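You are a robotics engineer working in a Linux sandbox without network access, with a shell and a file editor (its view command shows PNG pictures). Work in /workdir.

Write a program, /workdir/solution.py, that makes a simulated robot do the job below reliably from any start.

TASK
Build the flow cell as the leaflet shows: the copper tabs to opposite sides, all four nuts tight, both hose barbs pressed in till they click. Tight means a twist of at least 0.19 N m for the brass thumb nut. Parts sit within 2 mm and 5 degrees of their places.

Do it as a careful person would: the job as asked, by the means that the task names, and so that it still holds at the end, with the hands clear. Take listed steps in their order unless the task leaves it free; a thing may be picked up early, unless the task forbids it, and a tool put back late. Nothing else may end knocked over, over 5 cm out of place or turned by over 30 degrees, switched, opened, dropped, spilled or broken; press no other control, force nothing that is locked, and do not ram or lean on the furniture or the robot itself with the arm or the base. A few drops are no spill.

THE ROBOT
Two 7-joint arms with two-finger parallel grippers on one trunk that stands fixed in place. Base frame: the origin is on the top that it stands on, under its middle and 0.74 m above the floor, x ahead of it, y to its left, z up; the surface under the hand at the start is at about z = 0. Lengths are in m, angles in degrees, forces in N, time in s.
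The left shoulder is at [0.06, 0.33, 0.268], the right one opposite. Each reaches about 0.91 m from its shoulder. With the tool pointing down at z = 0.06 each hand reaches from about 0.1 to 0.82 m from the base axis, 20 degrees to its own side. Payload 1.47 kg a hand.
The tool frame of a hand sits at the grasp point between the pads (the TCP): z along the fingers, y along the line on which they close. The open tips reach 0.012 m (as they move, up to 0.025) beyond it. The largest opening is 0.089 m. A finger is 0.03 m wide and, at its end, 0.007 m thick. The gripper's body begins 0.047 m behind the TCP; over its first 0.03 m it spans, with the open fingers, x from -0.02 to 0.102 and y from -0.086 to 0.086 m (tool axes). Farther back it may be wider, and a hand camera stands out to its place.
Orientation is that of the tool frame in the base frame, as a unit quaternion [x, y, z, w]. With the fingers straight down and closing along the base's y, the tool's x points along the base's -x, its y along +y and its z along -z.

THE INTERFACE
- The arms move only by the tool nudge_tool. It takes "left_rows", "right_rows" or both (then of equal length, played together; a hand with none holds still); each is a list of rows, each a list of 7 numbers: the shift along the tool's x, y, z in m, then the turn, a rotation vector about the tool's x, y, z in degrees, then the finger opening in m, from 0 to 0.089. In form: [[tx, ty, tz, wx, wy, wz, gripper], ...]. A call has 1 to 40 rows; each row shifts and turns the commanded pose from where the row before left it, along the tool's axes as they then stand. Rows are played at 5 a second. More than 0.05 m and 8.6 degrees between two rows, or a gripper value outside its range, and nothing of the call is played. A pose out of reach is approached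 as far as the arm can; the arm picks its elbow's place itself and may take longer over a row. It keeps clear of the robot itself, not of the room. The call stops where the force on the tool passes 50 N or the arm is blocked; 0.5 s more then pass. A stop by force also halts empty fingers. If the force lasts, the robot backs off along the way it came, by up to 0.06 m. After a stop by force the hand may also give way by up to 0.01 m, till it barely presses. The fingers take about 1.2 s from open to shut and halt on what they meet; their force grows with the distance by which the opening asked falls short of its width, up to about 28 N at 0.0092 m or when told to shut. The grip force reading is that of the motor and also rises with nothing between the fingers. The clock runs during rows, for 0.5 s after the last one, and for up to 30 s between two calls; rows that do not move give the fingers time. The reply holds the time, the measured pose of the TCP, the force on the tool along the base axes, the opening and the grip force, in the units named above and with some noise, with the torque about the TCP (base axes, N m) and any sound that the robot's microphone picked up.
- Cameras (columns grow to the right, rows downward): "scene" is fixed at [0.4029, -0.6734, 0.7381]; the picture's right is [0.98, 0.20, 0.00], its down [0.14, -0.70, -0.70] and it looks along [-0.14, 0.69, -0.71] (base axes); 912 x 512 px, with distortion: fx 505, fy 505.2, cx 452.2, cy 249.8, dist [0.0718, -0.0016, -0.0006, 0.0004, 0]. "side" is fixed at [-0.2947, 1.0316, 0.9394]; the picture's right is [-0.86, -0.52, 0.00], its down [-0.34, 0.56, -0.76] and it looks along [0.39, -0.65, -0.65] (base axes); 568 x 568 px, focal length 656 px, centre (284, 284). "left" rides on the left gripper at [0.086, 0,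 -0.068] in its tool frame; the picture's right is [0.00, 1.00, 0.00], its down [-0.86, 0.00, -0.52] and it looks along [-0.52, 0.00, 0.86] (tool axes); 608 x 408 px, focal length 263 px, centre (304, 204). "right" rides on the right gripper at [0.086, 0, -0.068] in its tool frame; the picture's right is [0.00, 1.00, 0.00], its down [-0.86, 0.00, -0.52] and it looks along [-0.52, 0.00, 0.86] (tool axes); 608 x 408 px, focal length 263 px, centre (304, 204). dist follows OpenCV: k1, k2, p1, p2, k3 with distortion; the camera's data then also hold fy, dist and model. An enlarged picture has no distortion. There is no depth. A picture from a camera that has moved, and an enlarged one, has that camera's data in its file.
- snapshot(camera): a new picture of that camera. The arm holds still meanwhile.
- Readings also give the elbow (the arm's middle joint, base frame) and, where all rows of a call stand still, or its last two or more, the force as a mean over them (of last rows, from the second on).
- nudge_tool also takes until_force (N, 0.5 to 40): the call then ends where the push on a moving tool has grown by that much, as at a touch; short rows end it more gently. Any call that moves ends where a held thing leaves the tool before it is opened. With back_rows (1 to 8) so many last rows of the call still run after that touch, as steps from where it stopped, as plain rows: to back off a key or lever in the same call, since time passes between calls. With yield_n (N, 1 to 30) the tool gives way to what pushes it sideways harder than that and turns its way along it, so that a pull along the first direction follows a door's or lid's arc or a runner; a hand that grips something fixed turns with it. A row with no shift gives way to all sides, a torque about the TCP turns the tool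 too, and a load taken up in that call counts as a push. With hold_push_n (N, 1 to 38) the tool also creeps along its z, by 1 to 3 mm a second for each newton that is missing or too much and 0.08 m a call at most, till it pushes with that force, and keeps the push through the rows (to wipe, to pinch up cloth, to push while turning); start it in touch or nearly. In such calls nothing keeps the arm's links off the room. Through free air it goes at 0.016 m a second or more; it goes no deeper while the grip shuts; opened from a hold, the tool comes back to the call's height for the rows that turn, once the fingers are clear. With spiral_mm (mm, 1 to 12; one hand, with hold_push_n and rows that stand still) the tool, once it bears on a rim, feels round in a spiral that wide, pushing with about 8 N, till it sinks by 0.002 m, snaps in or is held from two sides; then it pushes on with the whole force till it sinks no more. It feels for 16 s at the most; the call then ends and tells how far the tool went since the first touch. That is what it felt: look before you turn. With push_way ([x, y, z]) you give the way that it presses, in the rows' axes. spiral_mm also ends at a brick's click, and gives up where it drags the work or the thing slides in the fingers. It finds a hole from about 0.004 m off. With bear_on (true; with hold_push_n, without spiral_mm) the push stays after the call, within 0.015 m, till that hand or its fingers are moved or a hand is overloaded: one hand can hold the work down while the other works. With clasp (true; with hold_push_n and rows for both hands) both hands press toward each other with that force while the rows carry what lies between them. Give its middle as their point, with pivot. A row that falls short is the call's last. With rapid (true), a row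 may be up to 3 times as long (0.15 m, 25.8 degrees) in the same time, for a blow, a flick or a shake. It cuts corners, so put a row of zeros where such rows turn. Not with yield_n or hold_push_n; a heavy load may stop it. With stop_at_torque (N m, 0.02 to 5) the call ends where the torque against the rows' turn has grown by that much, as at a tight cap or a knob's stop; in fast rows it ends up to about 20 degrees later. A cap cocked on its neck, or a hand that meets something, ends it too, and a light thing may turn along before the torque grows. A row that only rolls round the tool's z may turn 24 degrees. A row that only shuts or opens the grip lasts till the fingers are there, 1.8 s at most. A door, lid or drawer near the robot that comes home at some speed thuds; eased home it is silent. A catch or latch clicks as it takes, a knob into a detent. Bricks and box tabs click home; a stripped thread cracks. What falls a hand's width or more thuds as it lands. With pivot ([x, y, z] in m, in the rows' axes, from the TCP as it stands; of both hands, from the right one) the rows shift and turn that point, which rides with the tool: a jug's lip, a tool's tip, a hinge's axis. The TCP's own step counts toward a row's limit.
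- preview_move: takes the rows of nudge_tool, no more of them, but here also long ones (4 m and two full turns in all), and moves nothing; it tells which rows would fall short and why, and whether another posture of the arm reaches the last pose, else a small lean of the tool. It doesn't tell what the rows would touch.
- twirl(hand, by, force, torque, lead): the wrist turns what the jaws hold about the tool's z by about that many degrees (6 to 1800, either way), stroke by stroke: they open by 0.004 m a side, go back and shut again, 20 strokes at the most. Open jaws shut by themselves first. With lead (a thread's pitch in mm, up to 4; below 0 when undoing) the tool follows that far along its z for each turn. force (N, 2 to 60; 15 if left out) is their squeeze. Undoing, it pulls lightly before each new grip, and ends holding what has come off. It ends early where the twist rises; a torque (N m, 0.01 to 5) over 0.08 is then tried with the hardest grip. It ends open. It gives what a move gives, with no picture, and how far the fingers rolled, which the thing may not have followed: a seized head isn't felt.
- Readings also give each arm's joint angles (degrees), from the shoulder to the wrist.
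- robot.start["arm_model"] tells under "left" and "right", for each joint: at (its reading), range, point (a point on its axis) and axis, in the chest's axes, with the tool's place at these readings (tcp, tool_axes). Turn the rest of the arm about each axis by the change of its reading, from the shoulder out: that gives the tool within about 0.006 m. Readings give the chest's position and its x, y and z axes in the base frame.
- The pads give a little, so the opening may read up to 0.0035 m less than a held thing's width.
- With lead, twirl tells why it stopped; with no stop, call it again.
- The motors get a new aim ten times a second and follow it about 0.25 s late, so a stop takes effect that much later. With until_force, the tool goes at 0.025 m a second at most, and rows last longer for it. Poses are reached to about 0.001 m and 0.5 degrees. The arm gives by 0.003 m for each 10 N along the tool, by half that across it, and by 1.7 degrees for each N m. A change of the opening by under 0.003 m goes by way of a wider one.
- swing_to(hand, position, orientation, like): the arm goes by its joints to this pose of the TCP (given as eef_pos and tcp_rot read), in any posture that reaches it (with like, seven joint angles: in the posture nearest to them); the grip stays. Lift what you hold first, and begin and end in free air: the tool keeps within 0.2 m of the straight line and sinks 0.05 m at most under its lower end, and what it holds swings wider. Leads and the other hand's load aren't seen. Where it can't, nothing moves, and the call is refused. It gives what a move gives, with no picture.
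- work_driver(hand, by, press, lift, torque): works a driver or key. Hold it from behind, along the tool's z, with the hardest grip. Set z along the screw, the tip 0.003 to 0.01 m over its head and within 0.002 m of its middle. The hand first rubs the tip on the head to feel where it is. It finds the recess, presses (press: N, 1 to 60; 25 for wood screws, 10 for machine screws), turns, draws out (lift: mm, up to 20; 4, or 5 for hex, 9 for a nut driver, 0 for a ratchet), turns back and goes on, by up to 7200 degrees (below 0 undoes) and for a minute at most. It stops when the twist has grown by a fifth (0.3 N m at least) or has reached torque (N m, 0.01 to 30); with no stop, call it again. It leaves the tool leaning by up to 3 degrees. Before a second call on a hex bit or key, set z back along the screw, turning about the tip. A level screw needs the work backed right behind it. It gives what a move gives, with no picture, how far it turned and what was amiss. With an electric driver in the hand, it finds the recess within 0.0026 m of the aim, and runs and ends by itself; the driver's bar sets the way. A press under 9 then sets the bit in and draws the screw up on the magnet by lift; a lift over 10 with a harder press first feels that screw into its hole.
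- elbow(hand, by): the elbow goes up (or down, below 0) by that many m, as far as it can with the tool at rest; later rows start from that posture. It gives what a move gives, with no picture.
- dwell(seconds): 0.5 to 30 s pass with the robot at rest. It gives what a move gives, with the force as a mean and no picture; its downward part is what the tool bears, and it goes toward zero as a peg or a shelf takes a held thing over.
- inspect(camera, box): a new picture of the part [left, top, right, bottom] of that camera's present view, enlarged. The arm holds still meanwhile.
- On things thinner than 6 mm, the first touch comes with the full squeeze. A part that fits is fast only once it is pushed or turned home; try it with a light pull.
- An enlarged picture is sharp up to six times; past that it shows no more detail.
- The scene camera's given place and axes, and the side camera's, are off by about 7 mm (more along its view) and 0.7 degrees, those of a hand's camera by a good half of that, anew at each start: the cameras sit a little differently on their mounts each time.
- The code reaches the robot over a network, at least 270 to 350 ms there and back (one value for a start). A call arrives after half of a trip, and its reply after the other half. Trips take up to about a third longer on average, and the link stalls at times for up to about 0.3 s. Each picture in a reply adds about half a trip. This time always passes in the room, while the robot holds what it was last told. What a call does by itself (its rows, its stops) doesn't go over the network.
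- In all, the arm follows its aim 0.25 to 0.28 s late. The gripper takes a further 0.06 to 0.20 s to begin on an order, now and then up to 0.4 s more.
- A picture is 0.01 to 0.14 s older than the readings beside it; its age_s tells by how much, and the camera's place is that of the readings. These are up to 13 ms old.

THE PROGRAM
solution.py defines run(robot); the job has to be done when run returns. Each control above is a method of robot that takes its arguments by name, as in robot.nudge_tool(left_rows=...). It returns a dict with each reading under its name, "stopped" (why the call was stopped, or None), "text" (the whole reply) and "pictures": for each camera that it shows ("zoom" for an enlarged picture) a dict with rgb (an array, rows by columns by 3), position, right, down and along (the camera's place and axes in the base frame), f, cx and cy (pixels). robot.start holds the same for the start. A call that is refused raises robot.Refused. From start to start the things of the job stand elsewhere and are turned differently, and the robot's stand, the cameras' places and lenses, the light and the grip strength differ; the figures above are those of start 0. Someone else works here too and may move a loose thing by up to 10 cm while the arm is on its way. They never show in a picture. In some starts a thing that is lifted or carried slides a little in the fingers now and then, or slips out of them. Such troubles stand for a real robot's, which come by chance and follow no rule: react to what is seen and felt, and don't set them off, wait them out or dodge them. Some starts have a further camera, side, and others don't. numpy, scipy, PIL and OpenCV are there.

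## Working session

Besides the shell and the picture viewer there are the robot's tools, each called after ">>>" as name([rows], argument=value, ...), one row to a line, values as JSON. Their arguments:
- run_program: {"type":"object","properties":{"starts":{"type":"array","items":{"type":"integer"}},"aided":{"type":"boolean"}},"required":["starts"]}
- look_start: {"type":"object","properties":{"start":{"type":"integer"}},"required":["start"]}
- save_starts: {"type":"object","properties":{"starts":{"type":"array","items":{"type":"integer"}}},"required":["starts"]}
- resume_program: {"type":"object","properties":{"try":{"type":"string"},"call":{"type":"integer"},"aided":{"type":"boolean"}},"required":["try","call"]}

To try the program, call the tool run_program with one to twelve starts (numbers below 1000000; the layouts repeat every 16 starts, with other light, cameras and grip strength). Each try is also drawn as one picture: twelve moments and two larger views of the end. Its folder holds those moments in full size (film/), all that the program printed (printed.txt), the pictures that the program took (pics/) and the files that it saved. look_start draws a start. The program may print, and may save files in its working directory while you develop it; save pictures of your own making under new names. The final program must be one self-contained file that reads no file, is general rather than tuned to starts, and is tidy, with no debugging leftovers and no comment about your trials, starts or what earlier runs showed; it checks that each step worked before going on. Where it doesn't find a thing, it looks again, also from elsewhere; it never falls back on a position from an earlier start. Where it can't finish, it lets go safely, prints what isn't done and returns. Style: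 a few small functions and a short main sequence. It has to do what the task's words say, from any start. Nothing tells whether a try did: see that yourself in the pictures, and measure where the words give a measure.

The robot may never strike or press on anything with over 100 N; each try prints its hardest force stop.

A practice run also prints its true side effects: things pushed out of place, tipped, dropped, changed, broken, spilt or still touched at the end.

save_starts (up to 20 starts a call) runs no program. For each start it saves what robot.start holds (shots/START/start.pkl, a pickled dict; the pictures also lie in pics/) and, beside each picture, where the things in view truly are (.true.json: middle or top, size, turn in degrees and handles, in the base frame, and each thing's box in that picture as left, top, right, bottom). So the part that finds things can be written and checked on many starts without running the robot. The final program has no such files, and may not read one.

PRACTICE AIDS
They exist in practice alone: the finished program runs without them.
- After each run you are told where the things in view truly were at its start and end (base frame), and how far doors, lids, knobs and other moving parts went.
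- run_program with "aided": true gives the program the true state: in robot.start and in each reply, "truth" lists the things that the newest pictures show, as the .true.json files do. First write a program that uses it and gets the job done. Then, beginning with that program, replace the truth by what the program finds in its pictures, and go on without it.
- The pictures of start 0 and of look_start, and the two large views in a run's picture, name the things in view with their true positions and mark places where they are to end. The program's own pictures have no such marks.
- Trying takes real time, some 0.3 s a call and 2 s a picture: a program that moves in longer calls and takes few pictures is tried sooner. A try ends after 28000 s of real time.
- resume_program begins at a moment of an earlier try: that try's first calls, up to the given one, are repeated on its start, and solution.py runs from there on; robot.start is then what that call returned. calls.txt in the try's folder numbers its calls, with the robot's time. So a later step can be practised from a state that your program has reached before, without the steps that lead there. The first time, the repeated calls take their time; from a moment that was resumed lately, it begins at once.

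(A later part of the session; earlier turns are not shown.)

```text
truly, at the end (base frame, m): current collector middle [0.31, -0.104, 0.021], turned 91.0 degrees; graphite plate middle [0.31, -0.119, 0.049], turned 91.0 degrees; gasket middle [0.31, -0.119, 0.041], turned -89.0 degrees; membrane frame middle [0.309, -0.119, 0.038], turned 91.0 degrees; gasket middle [0.31, -0.119, 0.035], turned 91.0 degrees; graphite plate middle [0.31, -0.12, 0.028], turned -89.0 degrees; current collector middle [0.31, -0.135, 0.056], turned -89.0 degrees; end plate middle [0.309, -0.119, 0.076], turned 91.0 degrees; spring washer middle [0.276, -0.069, 0.079], turned -31.0 degrees; spring washer middle [0.342, -0.067, 0.079], turned 33.0 degrees; spring washer middle [0.277, -0.171, 0.079], turned 116.0 degrees; spring washer middle [0.343, -0.171, 0.079], turned 58.0 degrees; brass thumb nut middle [0.276, -0.068, 0.095], turned -144.0 degrees; brass thumb nut middle [0.342, -0.067, 0.095], turned 106.0 degrees; brass thumb nut middle [0.277, -0.172, 0.095], turned -88.0 degrees; brass thumb nut middle [0.344, -0.171, 0.095], turned -175.0 degrees
putting in the gasket: TEST drop
putting in the gasket: the fingers missed it
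putting in the washer: TEST drop
putting in the washer: no hand gets at it
putting in the washer: no hand gets at it
putting in the washer: what was taken for it is a barb
putting in the washer: what was taken for it is a barb
putting in the washer: it is not where it seemed to be
putting in the washer: it is not where it seemed to be
putting in the washer: it has to be gripped anew
putting in the washer: TEST drop
putting in the nut: the right hand fell short
putting in the nut: the right hand fell short
putting in the nut: it slipped out of the fingers
putting in the nut: TEST drop
putting in the nut: the fingers missed it
putting in the nut: the fingers missed it
putting in the nut: it had to be pulled free
putting in the nut: the fingers missed it
putting in the nut: it is not where it seemed to be
putting in the nut: TEST drop
putting in the nut: it is not seen in its place
putting in the nut: it is not seen in its place
putting in the nut: it has to be gripped anew
putting in the nut: it slipped out of the fingers
putting in the barb: TEST drop
putting in the barb: TEST drag
putting in the barb: the fingers meet something beside it
putting in the barb: it has to be gripped anew
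putting in the barb: the fingers meet something beside it
putting in the barb: it has to be gripped anew
putting in the barb: it has to be gripped anew
putting in the barb: no hand gets at it
putting in the barb: no hand gets at it
putting in the barb: the fingers missed it
putting in the barb: the fingers missed it
putting in the barb: no hand gets at it
putting in the barb: no hand gets at it
putting in the barb: no hand gets at it
putting in the barb: no hand gets at it
putting in the barb: no hand gets at it
Stopped: putting in the barb did not work. Not put in: barb, barb.

start 36: the program ran to its end; ended at 4316 s after 2096 calls; force stops 0; side effects: none; picture: runs/026_start36/film.png
truly, at the start (base frame, m): current collector middle [0.403, 0.427, 0.016], turned -4.0 degrees; graphite plate middle [0.119, 0.066, 0.006], turned -81.0 degrees; gasket middle [0.377, 0.259, 0.015], turned -4.0 degrees; membrane frame middle [0.215, 0.528, 0.016], turned -5.0 degrees; gasket middle [0.191, 0.274, 0.015], turned -5.0 degrees; graphite plate middle [0.358, 0.268, 0.023], turned -161.0 degrees; current collector middle [0.397, 0.343, 0.016], turned -4.0 degrees; insulator plate middle [0.207, 0.444, 0.017], turned -5.0 degrees; end plate middle [0.17, -0.143, 0.013], turned -51.0 degrees; spring washer middle [0.568, -0.231, 0.004], turned -1.0 degrees; spring washer middle [0.385, 0.058, 0.004], turned 25.0 degrees; spring washer middle [0.34, -0.269, 0.015], turned 142.0 degrees; spring washer middle [0.273, -0.121, 0.004], turned -144.0 degrees; brass thumb nut middle [0.429, 0.045, 0.007], turned -154.0 degrees; brass thumb nut middle [0.459, -0.18, 0.007], turned -110.0 degrees; brass thumb nut middle [0.403, -0.009, 0.007], turned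 18.0 degrees
truly, at the end (base frame, m): current collector middle [0.26, 0.064, 0.056], turned -90.0 degrees; graphite plate middle [0.26, 0.08, 0.028], turned -90.0 degrees; gasket middle [0.259, 0.08, 0.041], turned -90.0 degrees; membrane frame middle [0.259, 0.08, 0.038], turned 90.0 degrees; gasket middle [0.26, 0.079, 0.035], turned -91.0 degrees; graphite plate middle [0.259, 0.079, 0.049], turned -90.0 degrees; current collector middle [0.26, 0.095, 0.021], turned 89.0 degrees; insulator plate middle [0.26, 0.079, 0.06], turned -90.0 degrees; end plate middle [0.259, 0.08, 0.076], turned -90.0 degrees; spring washer middle [0.226, 0.131, 0.079], turned 44.0 degrees; spring washer middle [0.293, 0.132, 0.079], turned 130.0 degrees; spring washer middle [0.225, 0.028, 0.079], turned -107.0 degrees; spring washer middle [0.293, 0.028, 0.079], turned -6.0 degrees; brass thumb nut middle [0.293, 0.131, 0.095], turned 67.0 degrees; brass thumb nut middle [0.227, 0.132, 0.095], turned 69.0 degrees; brass thumb nut middle [0.292, 0.027, 0.095], turned 71.0 degrees
putting in the collector: TEST drop
putting in the collector: it slipped out of the fingers
putting in the graphite: TEST drop
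putting in the graphite: it slipped out of the fingers
putting in the gasket: TEST drop
putting in the gasket: it slipped out of the fingers
putting in the end plate: TEST drop
putting in the end plate: TEST drag
putting in the washer: TEST drop
putting in the washer: it does not go in
putting in the washer: TEST drop
putting in the washer: it slipped out of the fingers
putting in the washer: the fingers meet something beside it
putting in the washer: the fingers meet something beside it
putting in the washer: the fingers meet something beside it
putting in the washer: the fingers meet something beside it
putting in the washer: the fingers meet something beside it
putting in the washer: the fingers meet something beside it
putting in the nut: the fingers missed it
putting in the nut: TEST drop
putting in the nut: TEST drop
putting in the nut: no hand gets at it
putting in the nut: it is not seen in its place
putting in the nut: no hand gets at it
putting in the nut: it is not seen in its place
putting in the nut: it is not seen in its place
putting in the nut: it has to be gripped anew
putting in the barb: TEST drop
putting in the barb: the fingers missed it
putting in the barb: it has to be gripped anew
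putting in the barb: the fingers meet something beside it
putting in the barb: it has to be gripped anew
putting in the barb: it has to be gripped anew
putting in the barb: it has to be gripped anew
putting in the barb: it has to be gripped anew
putting in the barb: it has to be gripped anew
putting in the barb: it has to be gripped anew
putting in the barb: it has to be gripped anew
putting in the barb: it has to be gripped anew
putting in the barb: it has to be gripped anew
putting in the barb: it has to be gripped anew
putting in the barb: it has to be gripped anew
putting in the barb: it has to be gripped anew
Stopped: putting in the barb did not work. Not put in: barb, barb.

start 37: the program ran to its end; ended at 1739 s after 877 calls; force stops 0; side effects: none; picture: runs/026_start37/film.png
truly, at the start (base frame, m): current collector middle [0.421, 0.533, 0.016], turned -3.0 degrees; graphite plate middle [0.42, 0.387, 0.023], turned 91.0 degrees; gasket middle [0.4, 0.36, 0.015], turned -5.0 degrees; membrane frame middle [0.28, 0.58, 0.016], turned -4.0 degrees; gasket middle [0.263, 0.326, 0.015], turned -4.0 degrees; graphite plate middle [0.176, 0.631, 0.006], turned 91.0 degrees; current collector middle [0.416, 0.456, 0.016], turned 3.0 degrees; insulator plate middle [0.274, 0.495, 0.017], turned -4.0 degrees; end plate middle [0.113, 0.142, 0.013], turned 57.0 degrees; spring washer middle [0.217, 0.203, 0.004], turned -112.0 degrees; spring washer middle [0.407, -0.142, 0.015], turned -87.0 degrees; spring washer middle [0.548, -0.064, 0.004], turned 112.0 degrees; spring washer middle [0.31, -0.094, 0.004], turned -117.0 degrees; brass thumb nut middle [0.399, 0.202, 0.007], turned -61.0 degrees; brass thumb nut middle [0.421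, 0.145, 0.007], turned 66.0 degrees; brass thumb nut middle [0.441, -0.254, 0.007], turned 114.0 degrees
truly, at the end (base frame, m): current collector middle [0.358, 0.294, 0.004], turned -58.0 degrees; graphite plate middle [0.31, 0.181, 0.049], turned 90.0 degrees; gasket middle [0.31, 0.181, 0.035], turned -90.0 degrees; membrane frame middle [0.31, 0.18, 0.038], turned -90.0 degrees; gasket middle [0.31, 0.181, 0.041], turned 90.0 degrees; graphite plate middle [0.31, 0.181, 0.028], turned -90.0 degrees; current collector middle [0.31, 0.195, 0.021], turned 90.0 degrees; insulator plate middle [0.274, 0.495, 0.017], turned -4.0 degrees; end plate middle [0.113, 0.142, 0.013], turned 57.0 degrees; spring washer middle [0.217, 0.203, 0.004], turned -112.0 degrees; spring washer middle [0.407, -0.142, 0.015], turned -87.0 degrees; spring washer middle [0.548, -0.064, 0.004], turned 112.0 degrees; spring washer middle [0.31, -0.094, 0.004], turned -117.0 degrees; brass thumb nut middle [0.399, 0.202, 0.007], turned -61.0 degrees; brass thumb nut middle [0.421, 0.145, 0.007], turned 66.0 degrees; brass thumb nut middle [0.441, -0.254, 0.007], turned 114.0 degrees
putting in the graphite: TEST drop
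putting in the graphite: the fingers meet something beside it
putting in the graphite: the fingers meet something beside it
putting in the graphite: it had to be pulled free
putting in the graphite: the fingers meet something beside it
putting in the graphite: the fingers meet something beside it
putting in the graphite: it had to be pulled free
putting in the collector: TEST drop
putting in the collector: the fingers meet something beside it
putting in the collector: the fingers meet something beside it
putting in the collector: it had to be pulled free
putting in the collector: the fingers meet something beside it
putting in the collector: the fingers meet something beside it
putting in the collector: it had to be pulled free
putting in the collector: the fingers meet something beside it
putting in the collector: the fingers meet something beside it
putting in the collector: it had to be pulled free
putting in the collector: the fingers meet something beside it
putting in the collector: the fingers meet something beside it
putting in the collector: it had to be pulled free
putting in the collector: the fingers meet something beside it
putting in the collector: the fingers meet something beside it
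putting in the collector: it had to be pulled free
Stopped: putting in the collector did not work. Not put in: collector, insulator, end plate, washer, washer, washer, washer, nut, nut, nut, nut, barb, barb. The nuts are not tight.

start 38: the program ran to its end; ended at 4045 s after 1881 calls; force stops 0; side effects: none; picture: runs/026_start38/film.png
truly, at the start (base frame, m): current collector middle [0.353, 0.288, 0.016], turned 2.0 degrees; graphite plate middle [0.132, 0.008, 0.006], turned 157.0 degrees; gasket middle [0.344, 0.118, 0.015], turned 2.0 degrees; membrane frame middle [0.225, 0.383, 0.016], turned 0.0 degrees; gasket middle [0.225, 0.128, 0.015], turned 0.0 degrees; graphite plate middle [0.318, 0.117, 0.023], turned 94.0 degrees; current collector middle [0.356, 0.203, 0.016], turned 2.0 degrees; insulator plate middle [0.225, 0.298, 0.017], turned 0.0 degrees; end plate middle [0.175, -0.232, 0.013], turned 98.0 degrees; spring washer middle [0.35, -0.449, 0.004], turned 154.0 degrees; spring washer middle [0.268, -0.344, 0.004], turned -115.0 degrees; spring washer middle [0.357, -0.178, 0.015], turned 151.0 degrees; spring washer middle [0.465, -0.392, 0.004], turned -162.0 degrees; brass thumb nut middle [0.254, -0.445, 0.007], turned 171.0 degrees; brass thumb nut middle [0.406, -0.07, 0.007], turned 174.0 degrees; brass thumb nut middle [0.358, -0.082, 0.007], turned -169.0 degrees
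truly, at the end (base frame, m): current collector middle [0.26, -0.034, 0.056], turned -90.0 degrees; graphite plate middle [0.26, -0.019, 0.049], turned -90.0 degrees; gasket middle [0.26, -0.019, 0.041], turned 90.0 degrees; membrane frame middle [0.261, -0.019, 0.038], turned -90.0 degrees; graphite plate middle [0.26, -0.019, 0.028], turned -90.0 degrees; current collector middle [0.26, -0.005, 0.021], turned 90.0 degrees; insulator plate middle [0.26, -0.019, 0.06], turned -90.0 degrees; end plate middle [0.261, -0.019, 0.076], turned 90.0 degrees; spring washer middle [0.228, -0.071, 0.079], turned 45.0 degrees; spring washer middle [0.294, 0.033, 0.079], turned 96.0 degrees; spring washer middle [0.293, -0.072, 0.079], turned 149.0 degrees; spring washer middle [0.228, 0.032, 0.079], turned 85.0 degrees; brass thumb nut middle [0.228, 0.033, 0.095], turned 146.0 degrees; brass thumb nut middle [0.293, -0.072, 0.089], turned 94.0 degrees; brass thumb nut middle [0.363, -0.531, 0.007], turned 75.0 degrees; brass thumb nut middle [0.316, -0.259, 0.018], turned -112.0 degrees
putting in the graphite: TEST drop
putting in the graphite: TEST drag
putting in the graphite: it has to be gripped anew
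putting in the membrane: TEST drop
putting in the gasket: TEST drop
putting in the gasket: it has to be gripped anew
putting in the insulator: TEST drop
putting in the washer: the fingers missed it
putting in the washer: TEST drop
putting in the washer: TEST drop
putting in the washer: TEST drop
putting in the washer: it has to be gripped anew
putting in the washer: it has to be gripped anew
putting in the washer: it has to be gripped anew
putting in the nut: TEST drop
putting in the nut: it is not seen in its place
putting in the nut: it does not go in
putting in the nut: it does not go in
putting in the nut: it does not go in
putting in the nut: it does not go in
putting in the nut: it does not go in
putting in the nut: it does not go in
putting in the nut: it does not go in
putting in the nut: it does not go in
putting in the nut: it does not go in
putting in the nut: it does not go in
putting in the nut: it does not go in
putting in the nut: it does not go in
putting in the nut: it does not go in
putting in the nut: it does not go in
Stopped: putting in the nut did not work. Not put in: nut, nut, nut, barb, barb. The nuts are not tight.

start 40: the program ran to its end; ended at 1530 s after 821 calls; force stops 0; side effects: none; picture: runs/026_start40/film.png
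truly, at the start (base frame, m): current collector middle [0.421, 0.834, 0.016], turned -5.0 degrees; graphite plate middle [0.631, 0.698, 0.006], turned -86.0 degrees; gasket middle [0.392, 0.666, 0.015], turned -5.0 degrees; membrane frame middle [0.18, 0.845, 0.016], turned -12.0 degrees; gasket middle [0.123, 0.596, 0.027], turned -12.0 degrees; graphite plate middle [0.081, 0.603, 0.019], turned -115.0 degrees; current collector middle [0.414, 0.75, 0.016], turned -5.0 degrees; insulator plate middle [0.162, 0.762, 0.017], turned -12.0 degrees; end plate middle [0.229, 0.259, 0.013], turned 175.0 degrees; spring washer middle [0.173, 0.454, 0.004], turned -129.0 degrees; spring washer middle [0.472, 0.398, 0.004], turned -139.0 degrees; spring washer middle [0.333, 0.178, 0.004], turned -105.0 degrees; spring washer middle [0.562, 0.063, 0.004], turned -138.0 degrees; brass thumb nut middle [0.47, 0.445, 0.007], turned 51.0 degrees; brass thumb nut middle [0.407, 0.265, 0.018], turned -2.0 degrees; brass thumb nut middle [0.317, 0.123, 0.007], turned 158.0 degrees
truly, at the end (base frame, m): current collector middle [0.31, 0.465, 0.056], turned -90.0 degrees; graphite plate middle [0.31, 0.481, 0.028], turned 90.0 degrees; gasket middle [0.31, 0.48, 0.041], turned -90.0 degrees; membrane frame middle [0.31, 0.481, 0.038], turned -90.0 degrees; gasket middle [0.31, 0.481, 0.035], turned -90.0 degrees; graphite plate middle [0.31, 0.48, 0.049], turned 90.0 degrees; current collector middle [0.31, 0.495, 0.021], turned 90.0 degrees; insulator plate middle [0.31, 0.48, 0.06], turned -90.0 degrees; end plate middle [0.31, 0.48, 0.076], turned -90.0 degrees; spring washer middle [0.276, 0.532, 0.079], turned -178.0 degrees; spring washer middle [0.343, 0.531, 0.079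], turned 50.0 degrees; spring washer middle [0.342, 0.428, 0.079], turned 53.0 degrees; brass thumb nut middle [0.277, 0.532, 0.095], turned 56.0 degrees; brass thumb nut middle [0.277, 0.428, 0.095], turned 68.0 degrees; brass thumb nut middle [0.343, 0.532, 0.095], turned -138.0 degrees; brass thumb nut middle [0.343, 0.428, 0.095], turned -97.0 degrees
putting in the gasket: TEST drop
putting in the graphite: the fingers missed it
putting in the collector: TEST drop
The flow cell is built.

start 41: the program ran to its end; ended at 2269 s after 1238 calls; force stops 1, the hardest at 50 N; side effects: none; picture: runs/026_start41/film.png
truly, at the start (base frame, m): current collector middle [0.344, 0.647, 0.016], turned 2.0 degrees; graphite plate middle [0.337, 0.475, 0.023], turned -53.0 degrees; gasket middle [0.334, 0.477, 0.015], turned 2.0 degrees; membrane frame middle [0.083, 0.714, 0.016], turned 22.0 degrees; gasket middle [0.179, 0.477, 0.015], turned 22.0 degrees; graphite plate middle [0.561, 0.668, 0.006], turned -100.0 degrees; current collector middle [0.346, 0.562, 0.016], turned 2.0 degrees; insulator plate middle [0.115, 0.635, 0.017], turned 22.0 degrees; end plate middle [0.223, 0.082, 0.013], turned -166.0 degrees; spring washer middle [0.13, 0.401, 0.004], turned 154.0 degrees; spring washer middle [0.463, -0.048, 0.004], turned -3.0 degrees; spring washer middle [0.362, 0.371, 0.004], turned -115.0 degrees; spring washer middle [0.369, -0.164, 0.004], turned 110.0 degrees; brass thumb nut middle [0.519, 0.014, 0.007], turned -129.0 degrees; brass thumb nut middle [0.374, 0.276, 0.007], turned -89.0 degrees; brass thumb nut middle [0.331, -0.003, 0.018], turned -134.0 degrees
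truly, at the end (base frame, m): 
putting in the membrane: TEST drop
putting in the gasket: TEST drop
putting in the graphite: TEST drop
putting in the insulator: TEST drop
putting in the end plate: TEST drop
putting in the washer: TEST drop
putting in the washer: no hand gets at it
putting in the washer: it had to be pulled free
putting in the washer: no hand gets at it
putting in the washer: it had to be pulled free
putting in the washer: no hand gets at it
putting in the washer: it had to be pulled free
putting in the washer: it has to be gripped anew
putting in the washer: TEST drop
putting in the nut: it is not seen in its place
putting in the nut: TEST drop
putting in the nut: TEST drop
putting in the nut: the fingers meet something beside it
putting in the nut: the fingers missed it
putting in the nut: it had to be pulled free
putting in the nut: the fingers missed it
putting in the nut: the fingers missed it
putting in the nut: it had to be pulled free
putting in the nut: the fingers meet something beside it
putting in the nut: the fingers missed it
putting in the nut: it had to be pulled free
putting in the nut: it slipped out of the fingers
putting in the nut: no hand gets at it
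putting in the nut: no hand gets at it
putting in the nut: no hand gets at it
putting in the nut: no hand gets at it
putting in the nut: no hand gets at it
Stopped: putting in the nut did not work. Not put in: nut, nut, barb, barb. The nuts are not tight.

start 44: the program crashed; ended at 2433 s after 1410 calls; force stops 0; side effects: none; picture: runs/026_start44/film.png
truly, at the start (base frame, m): current collector middle [0.441, 0.327, 0.016], turned 5.0 degrees; graphite plate middle [0.45, 0.023, 0.006], turned -24.0 degrees; gasket middle [0.442, 0.156, 0.015], turned 5.0 degrees; membrane frame middle [0.307, 0.396, 0.016], turned -14.0 degrees; gasket middle [0.245, 0.149, 0.015], turned -14.0 degrees; graphite plate middle [0.483, 0.407, 0.006], turned 94.0 degrees; current collector middle [0.449, 0.242, 0.016], turned 5.0 degrees; insulator plate middle [0.286, 0.314, 0.017], turned -14.0 degrees; end plate middle [0.206, -0.238, 0.013], turned 50.0 degrees; spring washer middle [0.276, 0.079, 0.004], turned -159.0 degrees; spring washer middle [0.547, -0.277, 0.004], turned -10.0 degrees; spring washer middle [0.445, -0.22, 0.015], turned 41.0 degrees; spring washer middle [0.316, -0.175, 0.004], turned -3.0 degrees; brass thumb nut middle [0.165, 0.055, 0.007], turned -96.0 degrees; brass thumb nut middle [0.46, -0.444, 0.007], turned 49.0 degrees; brass thumb nut middle [0.381, -0.238, 0.018], turned 21.0 degrees
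truly, at the end (base frame, m): current collector middle [0.31, -0.035, 0.056], turned -90.0 degrees; graphite plate middle [0.31, -0.02, 0.049], turned -90.0 degrees; gasket middle [0.31, -0.02, 0.035], turned 90.0 degrees; membrane frame middle [0.31, -0.02, 0.038], turned -90.0 degrees; gasket middle [0.31, -0.02, 0.041], turned -90.0 degrees; graphite plate middle [0.31, -0.02, 0.028], turned 90.0 degrees; current collector middle [0.31, -0.005, 0.021], turned 90.0 degrees; insulator plate middle [0.31, -0.02, 0.06], turned 90.0 degrees; end plate middle [0.31, -0.02, 0.076], turned -90.0 degrees; spring washer middle [0.278, 0.032, 0.079], turned 43.0 degrees; spring washer middle [0.343, -0.073, 0.079], turned 83.0 degrees; spring washer middle [0.278, -0.072, 0.079], turned 32.0 degrees; spring washer middle [0.343, 0.032, 0.079], turned 126.0 degrees; brass thumb nut middle [0.277, 0.032, 0.095], turned 35.0 degrees; brass thumb nut middle [0.343, -0.072, 0.095], turned 3.0 degrees; brass thumb nut middle [0.343, 0.032, 0.095], turned 90.0 degrees
in the graphite: the fingers meet something beside it
putting in the graphite: it had to be pulled free
putting in the graphite: TEST drop
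putting in the graphite: TEST drag
putting in the membrane: TEST drop
putting in the membrane: the fingers meet something beside it
putting in the membrane: the fingers meet something beside it
putting in the membrane: the fingers meet something beside it
putting in the membrane: it had to be pulled free
putting in the gasket: TEST drop
putting in the insulator: TEST drop
putting in the end plate: TEST drop
putting in the nut: TEST drop
putting in the nut: it has to be gripped anew
putting in the nut: TEST drop
putting in the nut: TEST drag
putting in the barb: TEST drop
putting in the barb: it has to be gripped anew
putting in the barb: it has to be gripped anew
putting in the barb: it has to be gripped anew
putting in the barb: it is not where it seemed to be
putting in the barb: it is not where it seemed to be
Traceback (most recent call last):
  File "solution.py", line 1609, in run
    put_in(bench, BARBS)
    ~~~~~~^^^^^^^^^^^^^^
  File "solution.py", line 1597, in put_in
    persist(bench, f'putting in the {part[0]}', install, *part)
    ~~~~~~~^^^^^^^^^^^^^^^^^^^^^^^^^^^^^^^^^^^^^^^^^^^^^^^^^^^^
  File "solution.py", line 1475, in persist
    return step(bench, *arguments)
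  File "solution.py", line 1509, in install
    thing = pick(bench, kind)
  File "solution.py", line 1500, in pick
    list_parts(bench, survey(bench))
                      ~~~~~~^^^^^^^
  File "solution.py", line 1046, in survey
    chart(bench, views)
    ~~~~~^^^^^^^^^^^^^^
  File "solution.py", line 1052, in chart
    heights, top = bulky(views, WHOLE_BENCH)[::4, ::4], overlay(views, WHOLE_BENCH, 'bench') > .6
                   ~~~~~^^^^^^^^^^^^^^^^^^^^
  File "solution.py", line 562, in bulky
    floor = cv2.blur(overlay(views, grid, 'bench', 'rack', 'end plate', 'gasket', 'collector', 'membrane'), (3, 3)) > .45
            ~~~~~~~~^^^^^^^^^^^^^^^^^^^^^^^^^^^^^^^^^^^^^^^^^^^^^^^^^^^^^^^^^^^^^^^^^^^^^^^^^^^^^^^^^^^^^^^^^^^^^^^
cv2.error: OpenCV(4.12.0) :-1: error: (-5:Bad argument) in function 'blur'
> Overload resolution failed:
>  - src is not a numpy array, neither a scalar
>  - Expected Ptr<cv::UMat> for argument 'src'

start 45: the program ran to its end; ended at 1904 s after 947 calls; force stops 0; side effects: none; picture: runs/026_start45/film.png
truly, at the start (base frame, m): current collector middle [0.413, 0.29, 0.016], turned 0.0 degrees; graphite plate middle [0.444, 0.29, 0.023], turned -140.0 degrees; gasket middle [0.399, 0.12, 0.015], turned 0.0 degrees; membrane frame middle [0.189, 0.409, 0.016], turned 17.0 degrees; gasket middle [0.262, 0.165, 0.015], turned 17.0 degrees; graphite plate middle [0.623, 0.354, 0.006], turned -5.0 degrees; current collector middle [0.414, 0.205, 0.016], turned 0.0 degrees; insulator plate middle [0.213, 0.328, 0.017], turned 17.0 degrees; end plate middle [0.233, -0.226, 0.013], turned -3.0 degrees; spring washer middle [0.569, -0.327, 0.004], turned 16.0 degrees; spring washer middle [0.526, -0.345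, 0.004], turned 79.0 degrees; spring washer middle [0.325, -0.329, 0.004], turned -21.0 degrees; spring washer middle [0.446, -0.026, 0.004], turned -19.0 degrees; brass thumb nut middle [0.202, 0.08, 0.007], turned -180.0 degrees; brass thumb nut middle [0.117, -0.055, 0.007], turned -73.0 degrees; brass thumb nut middle [0.338, -0.167, 0.007], turned 14.0 degrees
truly, at the end (base frame, m): current collector middle [0.31, -0.035, 0.056], turned -90.0 degrees; graphite plate middle [0.31, -0.02, 0.049], turned 90.0 degrees; gasket middle [0.31, -0.02, 0.041], turned 90.0 degrees; membrane frame middle [0.31, -0.02, 0.038], turned -91.0 degrees; gasket middle [0.31, -0.02, 0.035], turned -91.0 degrees; graphite plate middle [0.31, -0.02, 0.028], turned 89.0 degrees; current collector middle [0.31, -0.005, 0.021], turned 89.0 degrees; insulator plate middle [0.31, -0.02, 0.06], turned -90.0 degrees; end plate middle [0.309, -0.021, 0.076], turned 90.0 degrees; spring washer middle [0.276, 0.032, 0.079], turned 133.0 degrees; spring washer middle [0.342, -0.072, 0.079], turned 142.0 degrees; spring washer middle [0.276, -0.072, 0.079], turned -117.0 degrees; spring washer middle [0.343, 0.031, 0.079], turned -117.0 degrees; brass thumb nut middle [0.343, -0.072, 0.095], turned -61.0 degrees; brass thumb nut middle [0.277, 0.032, 0.095], turned 172.0 degrees; brass thumb nut middle [0.343, 0.032, 0.095], turned -55.0 degrees
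putting in the gasket: TEST drop
putting in the gasket: the fingers missed it
putting in the graphite: it slipped out of the fingers
putting in the washer: TEST drop
putting in the washer: TEST drop
The flow cell is built.

start 47: the program ran to its end; ended at 2717 s after 1390 calls; force stops 0; side effects: none; picture: runs/026_start47/film.png
truly, at the start (base frame, m): current collector middle [0.301, 0.807, 0.016], turned 10.0 degrees; graphite plate middle [0.309, 0.792, 0.023], turned -154.0 degrees; gasket middle [0.315, 0.637, 0.015], turned 10.0 degrees; membrane frame middle [0.139, 0.865, 0.016], turned 10.0 degrees; gasket middle [0.181, 0.614, 0.015], turned 11.0 degrees; graphite plate middle [0.251, 0.636, 0.023], turned -146.0 degrees; current collector middle [0.315, 0.723, 0.016], turned 10.0 degrees; insulator plate middle [0.153, 0.781, 0.017], turned 10.0 degrees; end plate middle [0.212, 0.227, 0.013], turned -142.0 degrees; spring washer middle [0.381, 0.291, 0.015], turned 157.0 degrees; spring washer middle [0.438, 0.384, 0.004], turned 0.0 degrees; spring washer middle [0.324, 0.156, 0.004], turned -124.0 degrees; spring washer middle [0.305, 0.085, 0.004], turned -85.0 degrees; brass thumb nut middle [0.623, 0.191, 0.007], turned -13.0 degrees; brass thumb nut middle [0.532, 0.18, 0.007], turned 93.0 degrees; brass thumb nut middle [0.474, 0.279, 0.012], turned 26.0 degrees
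truly, at the end (base frame, m): current collector middle [0.31, 0.495, 0.021], turned 90.0 degrees; graphite plate middle [0.31, 0.48, 0.049], turned 90.0 degrees; gasket middle [0.31, 0.48, 0.041], turned -90.0 degrees; membrane frame middle [0.31, 0.48, 0.038], turned -90.0 degrees; gasket middle [0.31, 0.48, 0.035], turned 90.0 degrees; graphite plate middle [0.31, 0.48, 0.028], turned 90.0 degrees; current collector middle [0.31, 0.465, 0.056], turned -90.0 degrees; insulator plate middle [0.31, 0.48, 0.06], turned 90.0 degrees; end plate middle [0.31, 0.479, 0.076], turned 90.0 degrees; spring washer middle [0.344, 0.531, 0.079], turned -4.0 degrees; spring washer middle [0.277, 0.532, 0.079], turned 133.0 degrees; spring washer middle [0.343, 0.429, 0.079], turned -84.0 degrees; spring washer middle [0.277, 0.428, 0.079], turned -64.0 degrees; brass thumb nut middle [0.277, 0.532, 0.095], turned 158.0 degrees; brass thumb nut middle [0.277, 0.428, 0.095], turned -68.0 degrees; brass thumb nut middle [0.343, 0.532, 0.095], turned 95.0 degrees
putting in the graphite: TEST drop
putting in the end plate: the fingers missed it
putting in the end plate: TEST drop
putting in the nut: TEST drop
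putting in the nut: it slipped out of the fingers
putting in the nut: it slipped out of the fingers
putting in the nut: it is not where it seemed to be
putting in the nut: it has to be gripped anew
putting in the barb: TEST drop
putting in the barb: TEST drag
putting in the barb: it has to be gripped anew
putting in the barb: it has to be gripped anew
putting in the barb: the fingers missed it
putting in the barb: it has to be gripped anew
putting in the barb: it has to be gripped anew
putting in the barb: it has to be gripped anew
putting in the barb: it has to be gripped anew
putting in the barb: it has to be gripped anew
putting in the barb: it has to be gripped anew
putting in the barb: it has to be gripped anew
putting in the barb: it has to be gripped anew
putting in the barb: it has to be gripped anew
putting in the barb: it has to be gripped anew
putting in the barb: it has to be gripped anew
Stopped: putting in the barb did not work. Not put in: barb, barb.
```

```bash
cd /workdir; cat > S.sh <<'E'
# S.sh DIR FROM TO : only the decisions
awk -v a=$2 -v b=$3 '$1>=a && $1<=b' runs/$1/log.txt | grep -E "^[0-9]+ [0-9]+s (====|measured|plan|early|TROUBLE|set down|drag|entry|rubbed|seated|reseated|excess|followed|preview|${4:-xxx})" | sed -E 's/ [0-9]+s / /; s/putting in the [a-z]+ (plate )?//; s/\.[0-9]( |\))/\1/g; s/ would fall short: row [0-9, ]*//' | cut -c1-${W:-200}
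E
grep -n "==== barb" runs/026_start32/log.txt | head -3; sh S.sh 026_start32 1020 1200
```

```text
901:878 1633s ==== barb (442.5 -352.5 0.0 y0.0 t0.0)
934:907 1680s ==== barb (402.5 25.0 0.0 y0.0 t0.0)
960:937 1726s ==== barb (340.8 47.7 35.0 y117.0 t0.0)
1024 measured [[(363 -17 19 y-114 t24) 0.251 barb]]
1028 measured [[(309 -102 6 y121 t89) 0.728 barb]]
1028 plan right 4.919 (-25 -0 16 y180 t67) 0.014 False (300 -88 31 y-58 t22)
1033 early 0.210
1034 TROUBLE it has to be gripped anew
1037 set down inf (276 -90 27 y180 t50)
1037 set down inf (320 -102 27 y-30 t50)
1037 set down inf (288 -69 27 y120 t50)
1037 set down 1.339 (297 -100 29 y30 t30)
1044 ==== barb (289 -103 0 y-149 t37)
1054 measured [[(275 -115 0 y112 t33) 0.539 barb]]
1058 measured [[(285 -102 7 y-144 t89) 0.698 barb]]
1058 plan left 4.500 (-10 0 39 y180 t45) 0.014 True (254 -125 17 y35 t44)
1059 preview left hand(row 5: the arm would meet the other arm; short by 0.011 m and 12 degrees; no clear posture reaches the last pose from here; it does with the tool turned by [-9.0, -6.0, -11.0] d
1059 plan left 4.996 (-22 -0 17 y180 t89) 0.014 False (271 -112 29 y35 t0)
1064 early 0.094
1065 TROUBLE it has to be gripped anew
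1068 set down inf (282 -90 28 y180 t50)
1068 set down inf (315 -98 28 y-30 t50)
1068 set down inf (291 -74 28 y120 t50)
1068 set down 1.419 (305 -99 30 y-60 t30)
1075 ==== barb (307 -104 1 y119 t59)
1085 measured [[(300 -89 -10 y164 t0) 0.545 barb]]
1089 measured [[(306 -101 6 y122 t89) 0.799 barb]]
1089 plan right 4.920 (-25 -0 16 y180 t67) 0.014 False (298 -87 31 y-57 t22)
1094 early 0.380
1095 TROUBLE it has to be gripped anew
1098 set down inf (275 -90 27 y180 t50)
1098 set down inf (321 -102 27 y-30 t50)
1098 set down inf (287 -68 27 y120 t50)
1098 set down 1.340 (297 -99 29 y30 t30)
1105 ==== barb (290 -104 1 y-150 t37)
1115 measured [[(280 -120 -3 y122 t35) 0.567 barb]]
1123 measured [[(288 -107 7 y-151 t90) 0.722 barb]]
1123 plan left 4.500 (-10 0 39 y180 t45) 0.014 True (254 -125 17 y28 t45)
1124 preview left hand(row 4: the arm would meet the other arm; short by 0.013 m and 12 degrees; another posture of the arm reaches the last pose)
1128 preview left hand(row 3: the arm would meet the other arm; short by 0.123 m and 0 degrees; another posture of the arm reaches the last pose)
1133 preview left hand(row 3: the arm would meet the other arm; short by 0.122 m and 0 degrees; another posture of the arm reaches the last pose)
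1133 plan left 4.999 (-22 -0 17 y180 t90) 0.014 False (273 -115 30 y28 t0)
1138 early -0.159
1139 TROUBLE it has to be gripped anew
1142 set down inf (282 -90 28 y180 t50)
1142 set down inf (314 -98 28 y-30 t50)
1142 set down inf (291 -75 28 y120 t50)
1142 set down 1.421 (305 -99 29 y-60 t30)
1149 ==== barb (308 -103 1 y119 t60)
1160 measured [[(299 -87 -10 y146 t0) 0.543 barb]]
1164 measured [[(306 -100 6 y-60 t89) 0.753 barb]]
1164 plan right 4.937 (-25 -0 16 y180 t68) 0.014 False (298 -86 31 y-60 t22)
1169 early 0.276
1170 TROUBLE it has to be gripped anew
1173 set down inf (275 -90 27 y180 t50)
1173 set down inf (321 -102 27 y-30 t50)
1173 set down inf (287 -68 27 y120 t50)
1173 set down 1.342 (297 -99 29 y30 t30)
1180 ==== barb (290 -104 1 y-150 t37)
1190 measured [[(275 -120 1 y119 t36) 0.547 barb]]
1194 measured [[(288 -106 7 y-150 t89) 0.706 barb]]
1194 plan left 3.000 (-3 0 40 y180 t30) 0.014 True (253 -126 11 y29 t59)
1195 preview left hand(row 5: the arm would meet the other arm; short by 0.019 m and 17 degrees; no clear posture reaches the last pose from here; it does with the tool turned by [1.0, -12.0, -9.0] de
1195 plan left 4.980 (-22 -0 17 y180 t89) 0.014 False (273 -115 29 y29 t0)
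1200 early -0.562
```

```bash
cd /workdir && for s in 32 33 34 36 37 38 44 41 35 47; do echo == $s; sh S.sh 026_start$s 0 9999 | awk '/ measured /{m=$0; if(on){print "   -> " substr(m,index(m,"[[")); on=0}} / drag /{if(!on) print "  " substr(m,index(m,"[[")) " " $0; on=1}' | paste - - | sed -E 's/\[\[|\]\]//g; s/ +/ /g' | cut -c1-230; done
```

```text
== 32
 (276 -104 -0 y-154 t0) 0.965 collector 176 drag left (275 -100 22 y-64 t0) [-10 38 0. ]	 -> (269 -75 -0 y-151 t0) 0.937 collector
 (402 198 9 y65 t12) 0.797 graphite 273 drag left (404 194 52 y-24 t0) [ 20. -34 0. ]	 -> (403 193 9 y65 t11) 0.956 graphite
== 33
 (286 476 7 y109 t17) 0.922 graphite 154 drag left (286 480 47 y-160 t0) [-20. 34 0. ]	 -> (294 479 -0 y109 t0) 0.932 graphite
 (295 479 -0 y110 t0) 0.846 graphite 475 drag left (296 475 31 y20 t0) [ 10 -38 0. ]	 -> (305 442 -0 y110 t0) 0.918 graphite
 (305 442 -0 y109 t0) 0.929 graphite 520 drag left (306 438 31 y19 t0) [ 10 -38 0. ]	 -> (317 408 -0 y110 t0) 0.959 graphite
 (318 442 7 y-62 t16) 0.956 collector 636 drag left (316 445 38 y27 t0) [-20. 34 0. ]	 -> (297 476 2 y-64 t0) 0.854 collector
 (297 476 1 y-64 t0) 0.886 collector 681 drag left (298 472 25 y-154 t0) [ 10 -38 0. ]	 -> (299 468 1 y-63 t0) 0.868 collector
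 (299 468 1 y-63 t0) 0.886 collector 726 drag left (301 465 25 y-153 t0) [ 20. -34 0. ]	 -> (305 459 1 y-63 t0) 0.912 collector
 (305 459 2 y-63 t5) 0.876 collector 771 drag left (307 455 27 y-153 t0) [ 20. -34 0. ]	 -> (311 449 2 y-63 t0) 0.897 collector
 (311 449 1 y-63 t0) 0.894 collector 816 drag left (312 445 25 y-153 t0) [ 10 -38 0. ]	
== 34
 (327 393 12 y-136 t14) 0.919 graphite 255 drag left (329 398 55 y133 t0) [20. 34 0. ]	 -> (331 397 11 y42 t13) 0.970 graphite
 (245 45 -6 y-161 t0) 0.778 nut 853 drag right (241 46 31 y75 t0) [-38 10 0. ]	 -> (252 44 0 y174 t0) 0.875 nut
== 36
 (200 -57 -0 y172 t0) 0.906 end plate 615 drag left (198 -61 45 y-97 t0) [-20. -34 0. ]	 -> (180 -91 0 y171 t0) 0.977 end plate
== 37
 (345 295 8 y-39 t19) 0.886 graphite 271 drag right (350 296 49 y50 t0) [ 38 -10 0. ]	 -> (359 293 -0 y143 t0) 0.981 graphite
 (359 293 -0 y143 t0) 0.978 graphite 350 drag right (362 291 32 y53 t0) [ 34 -20. 0. ]	 -> (390 276 0 y144 t0) 0.967 graphite
 (347 306 1 y-53 t0) 0.959 collector 602 drag right (350 304 25 y36 t0) [ 28 -28 0. ]	 -> (348 306 2 y-53 t0) 0.782 collector
 (346 307 0 y-54 t0) 0.794 collector 666 drag right (349 304 23 y35 t0) [ 28 -28 0. ]	 -> (348 306 2 y-55 t0) 0.845 collector
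 (346 307 -0 y-55 t0) 0.786 collector 729 drag right (349 304 23 y34 t0) [ 28 -28 0. ]	 -> (349 306 2 y-55 t0) 0.817 collector
 (348 306 1 y-55 t0) 0.937 collector 794 drag right (351 304 25 y34 t0) [ 28 -28 0. ]	 -> (350 306 2 y-56 t0) 0.832 collector
 (349 306 1 y-56 t0) 0.927 collector 852 drag right (352 304 25 y33 t0) [ 28 -28 0. ]	
== 38
 (261 -120 36 y105 t86) 0.765 graphite 241 drag left (270 -122 96 y-135 t0) [ 28 -28 0. ]	 -> (269 -106 9 y80 t14) 0.409 graphite
== 44
 (483 406 -0 y94 t0) 0.984 graphite 165 drag left (487 408 32 y4 t0) [34 20. 0. ]	 -> (519 426 -1 y94 t0) 0.962 graphite
 (391 73 6 y101 t8) 0.861 graphite 212 drag left (387 76 45 y-168 t0) [-28 28 0. ]	 -> (389 77 6 y100 t8) 0.982 graphite
 (312 371 14 y171 t0) 0.878 membrane 379 drag left (313 374 38 y81 t0) [10 38 0. ]	 -> (323 408 14 y171 t0) 0.882 membrane
 (199 -38 -0 y-121 t0) 0.924 nut 1060 drag left (195 -39 37 y-75 t0) [-38 -10 0. ]	 -> (163 -48 -0 y157 t0) 0.936 nut
== 41
== 35
 (219 -452 0 y104 t0) 0.945 nut 1055 drag right (223 -453 37 y-105 t0) [ 38 -10 0. ]	 -> (256 -463 0 y137 t0) 0.928 nut
 (354 -247 0 y109 t0) 0.884 nut 1160 drag left (350 -248 37 y-75 t0) [-38 -10 0. ]	 -> (342 -249 0 y-109 t0) 0.875 nut
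 (310 -239 6 y116 t89) 0.735 barb 1594 drag left (315 -257 38 y-45 t0) [-28 -28 0. ]	 -> (351 -117 20 y-158 t14) 0.411 barb
== 47
```

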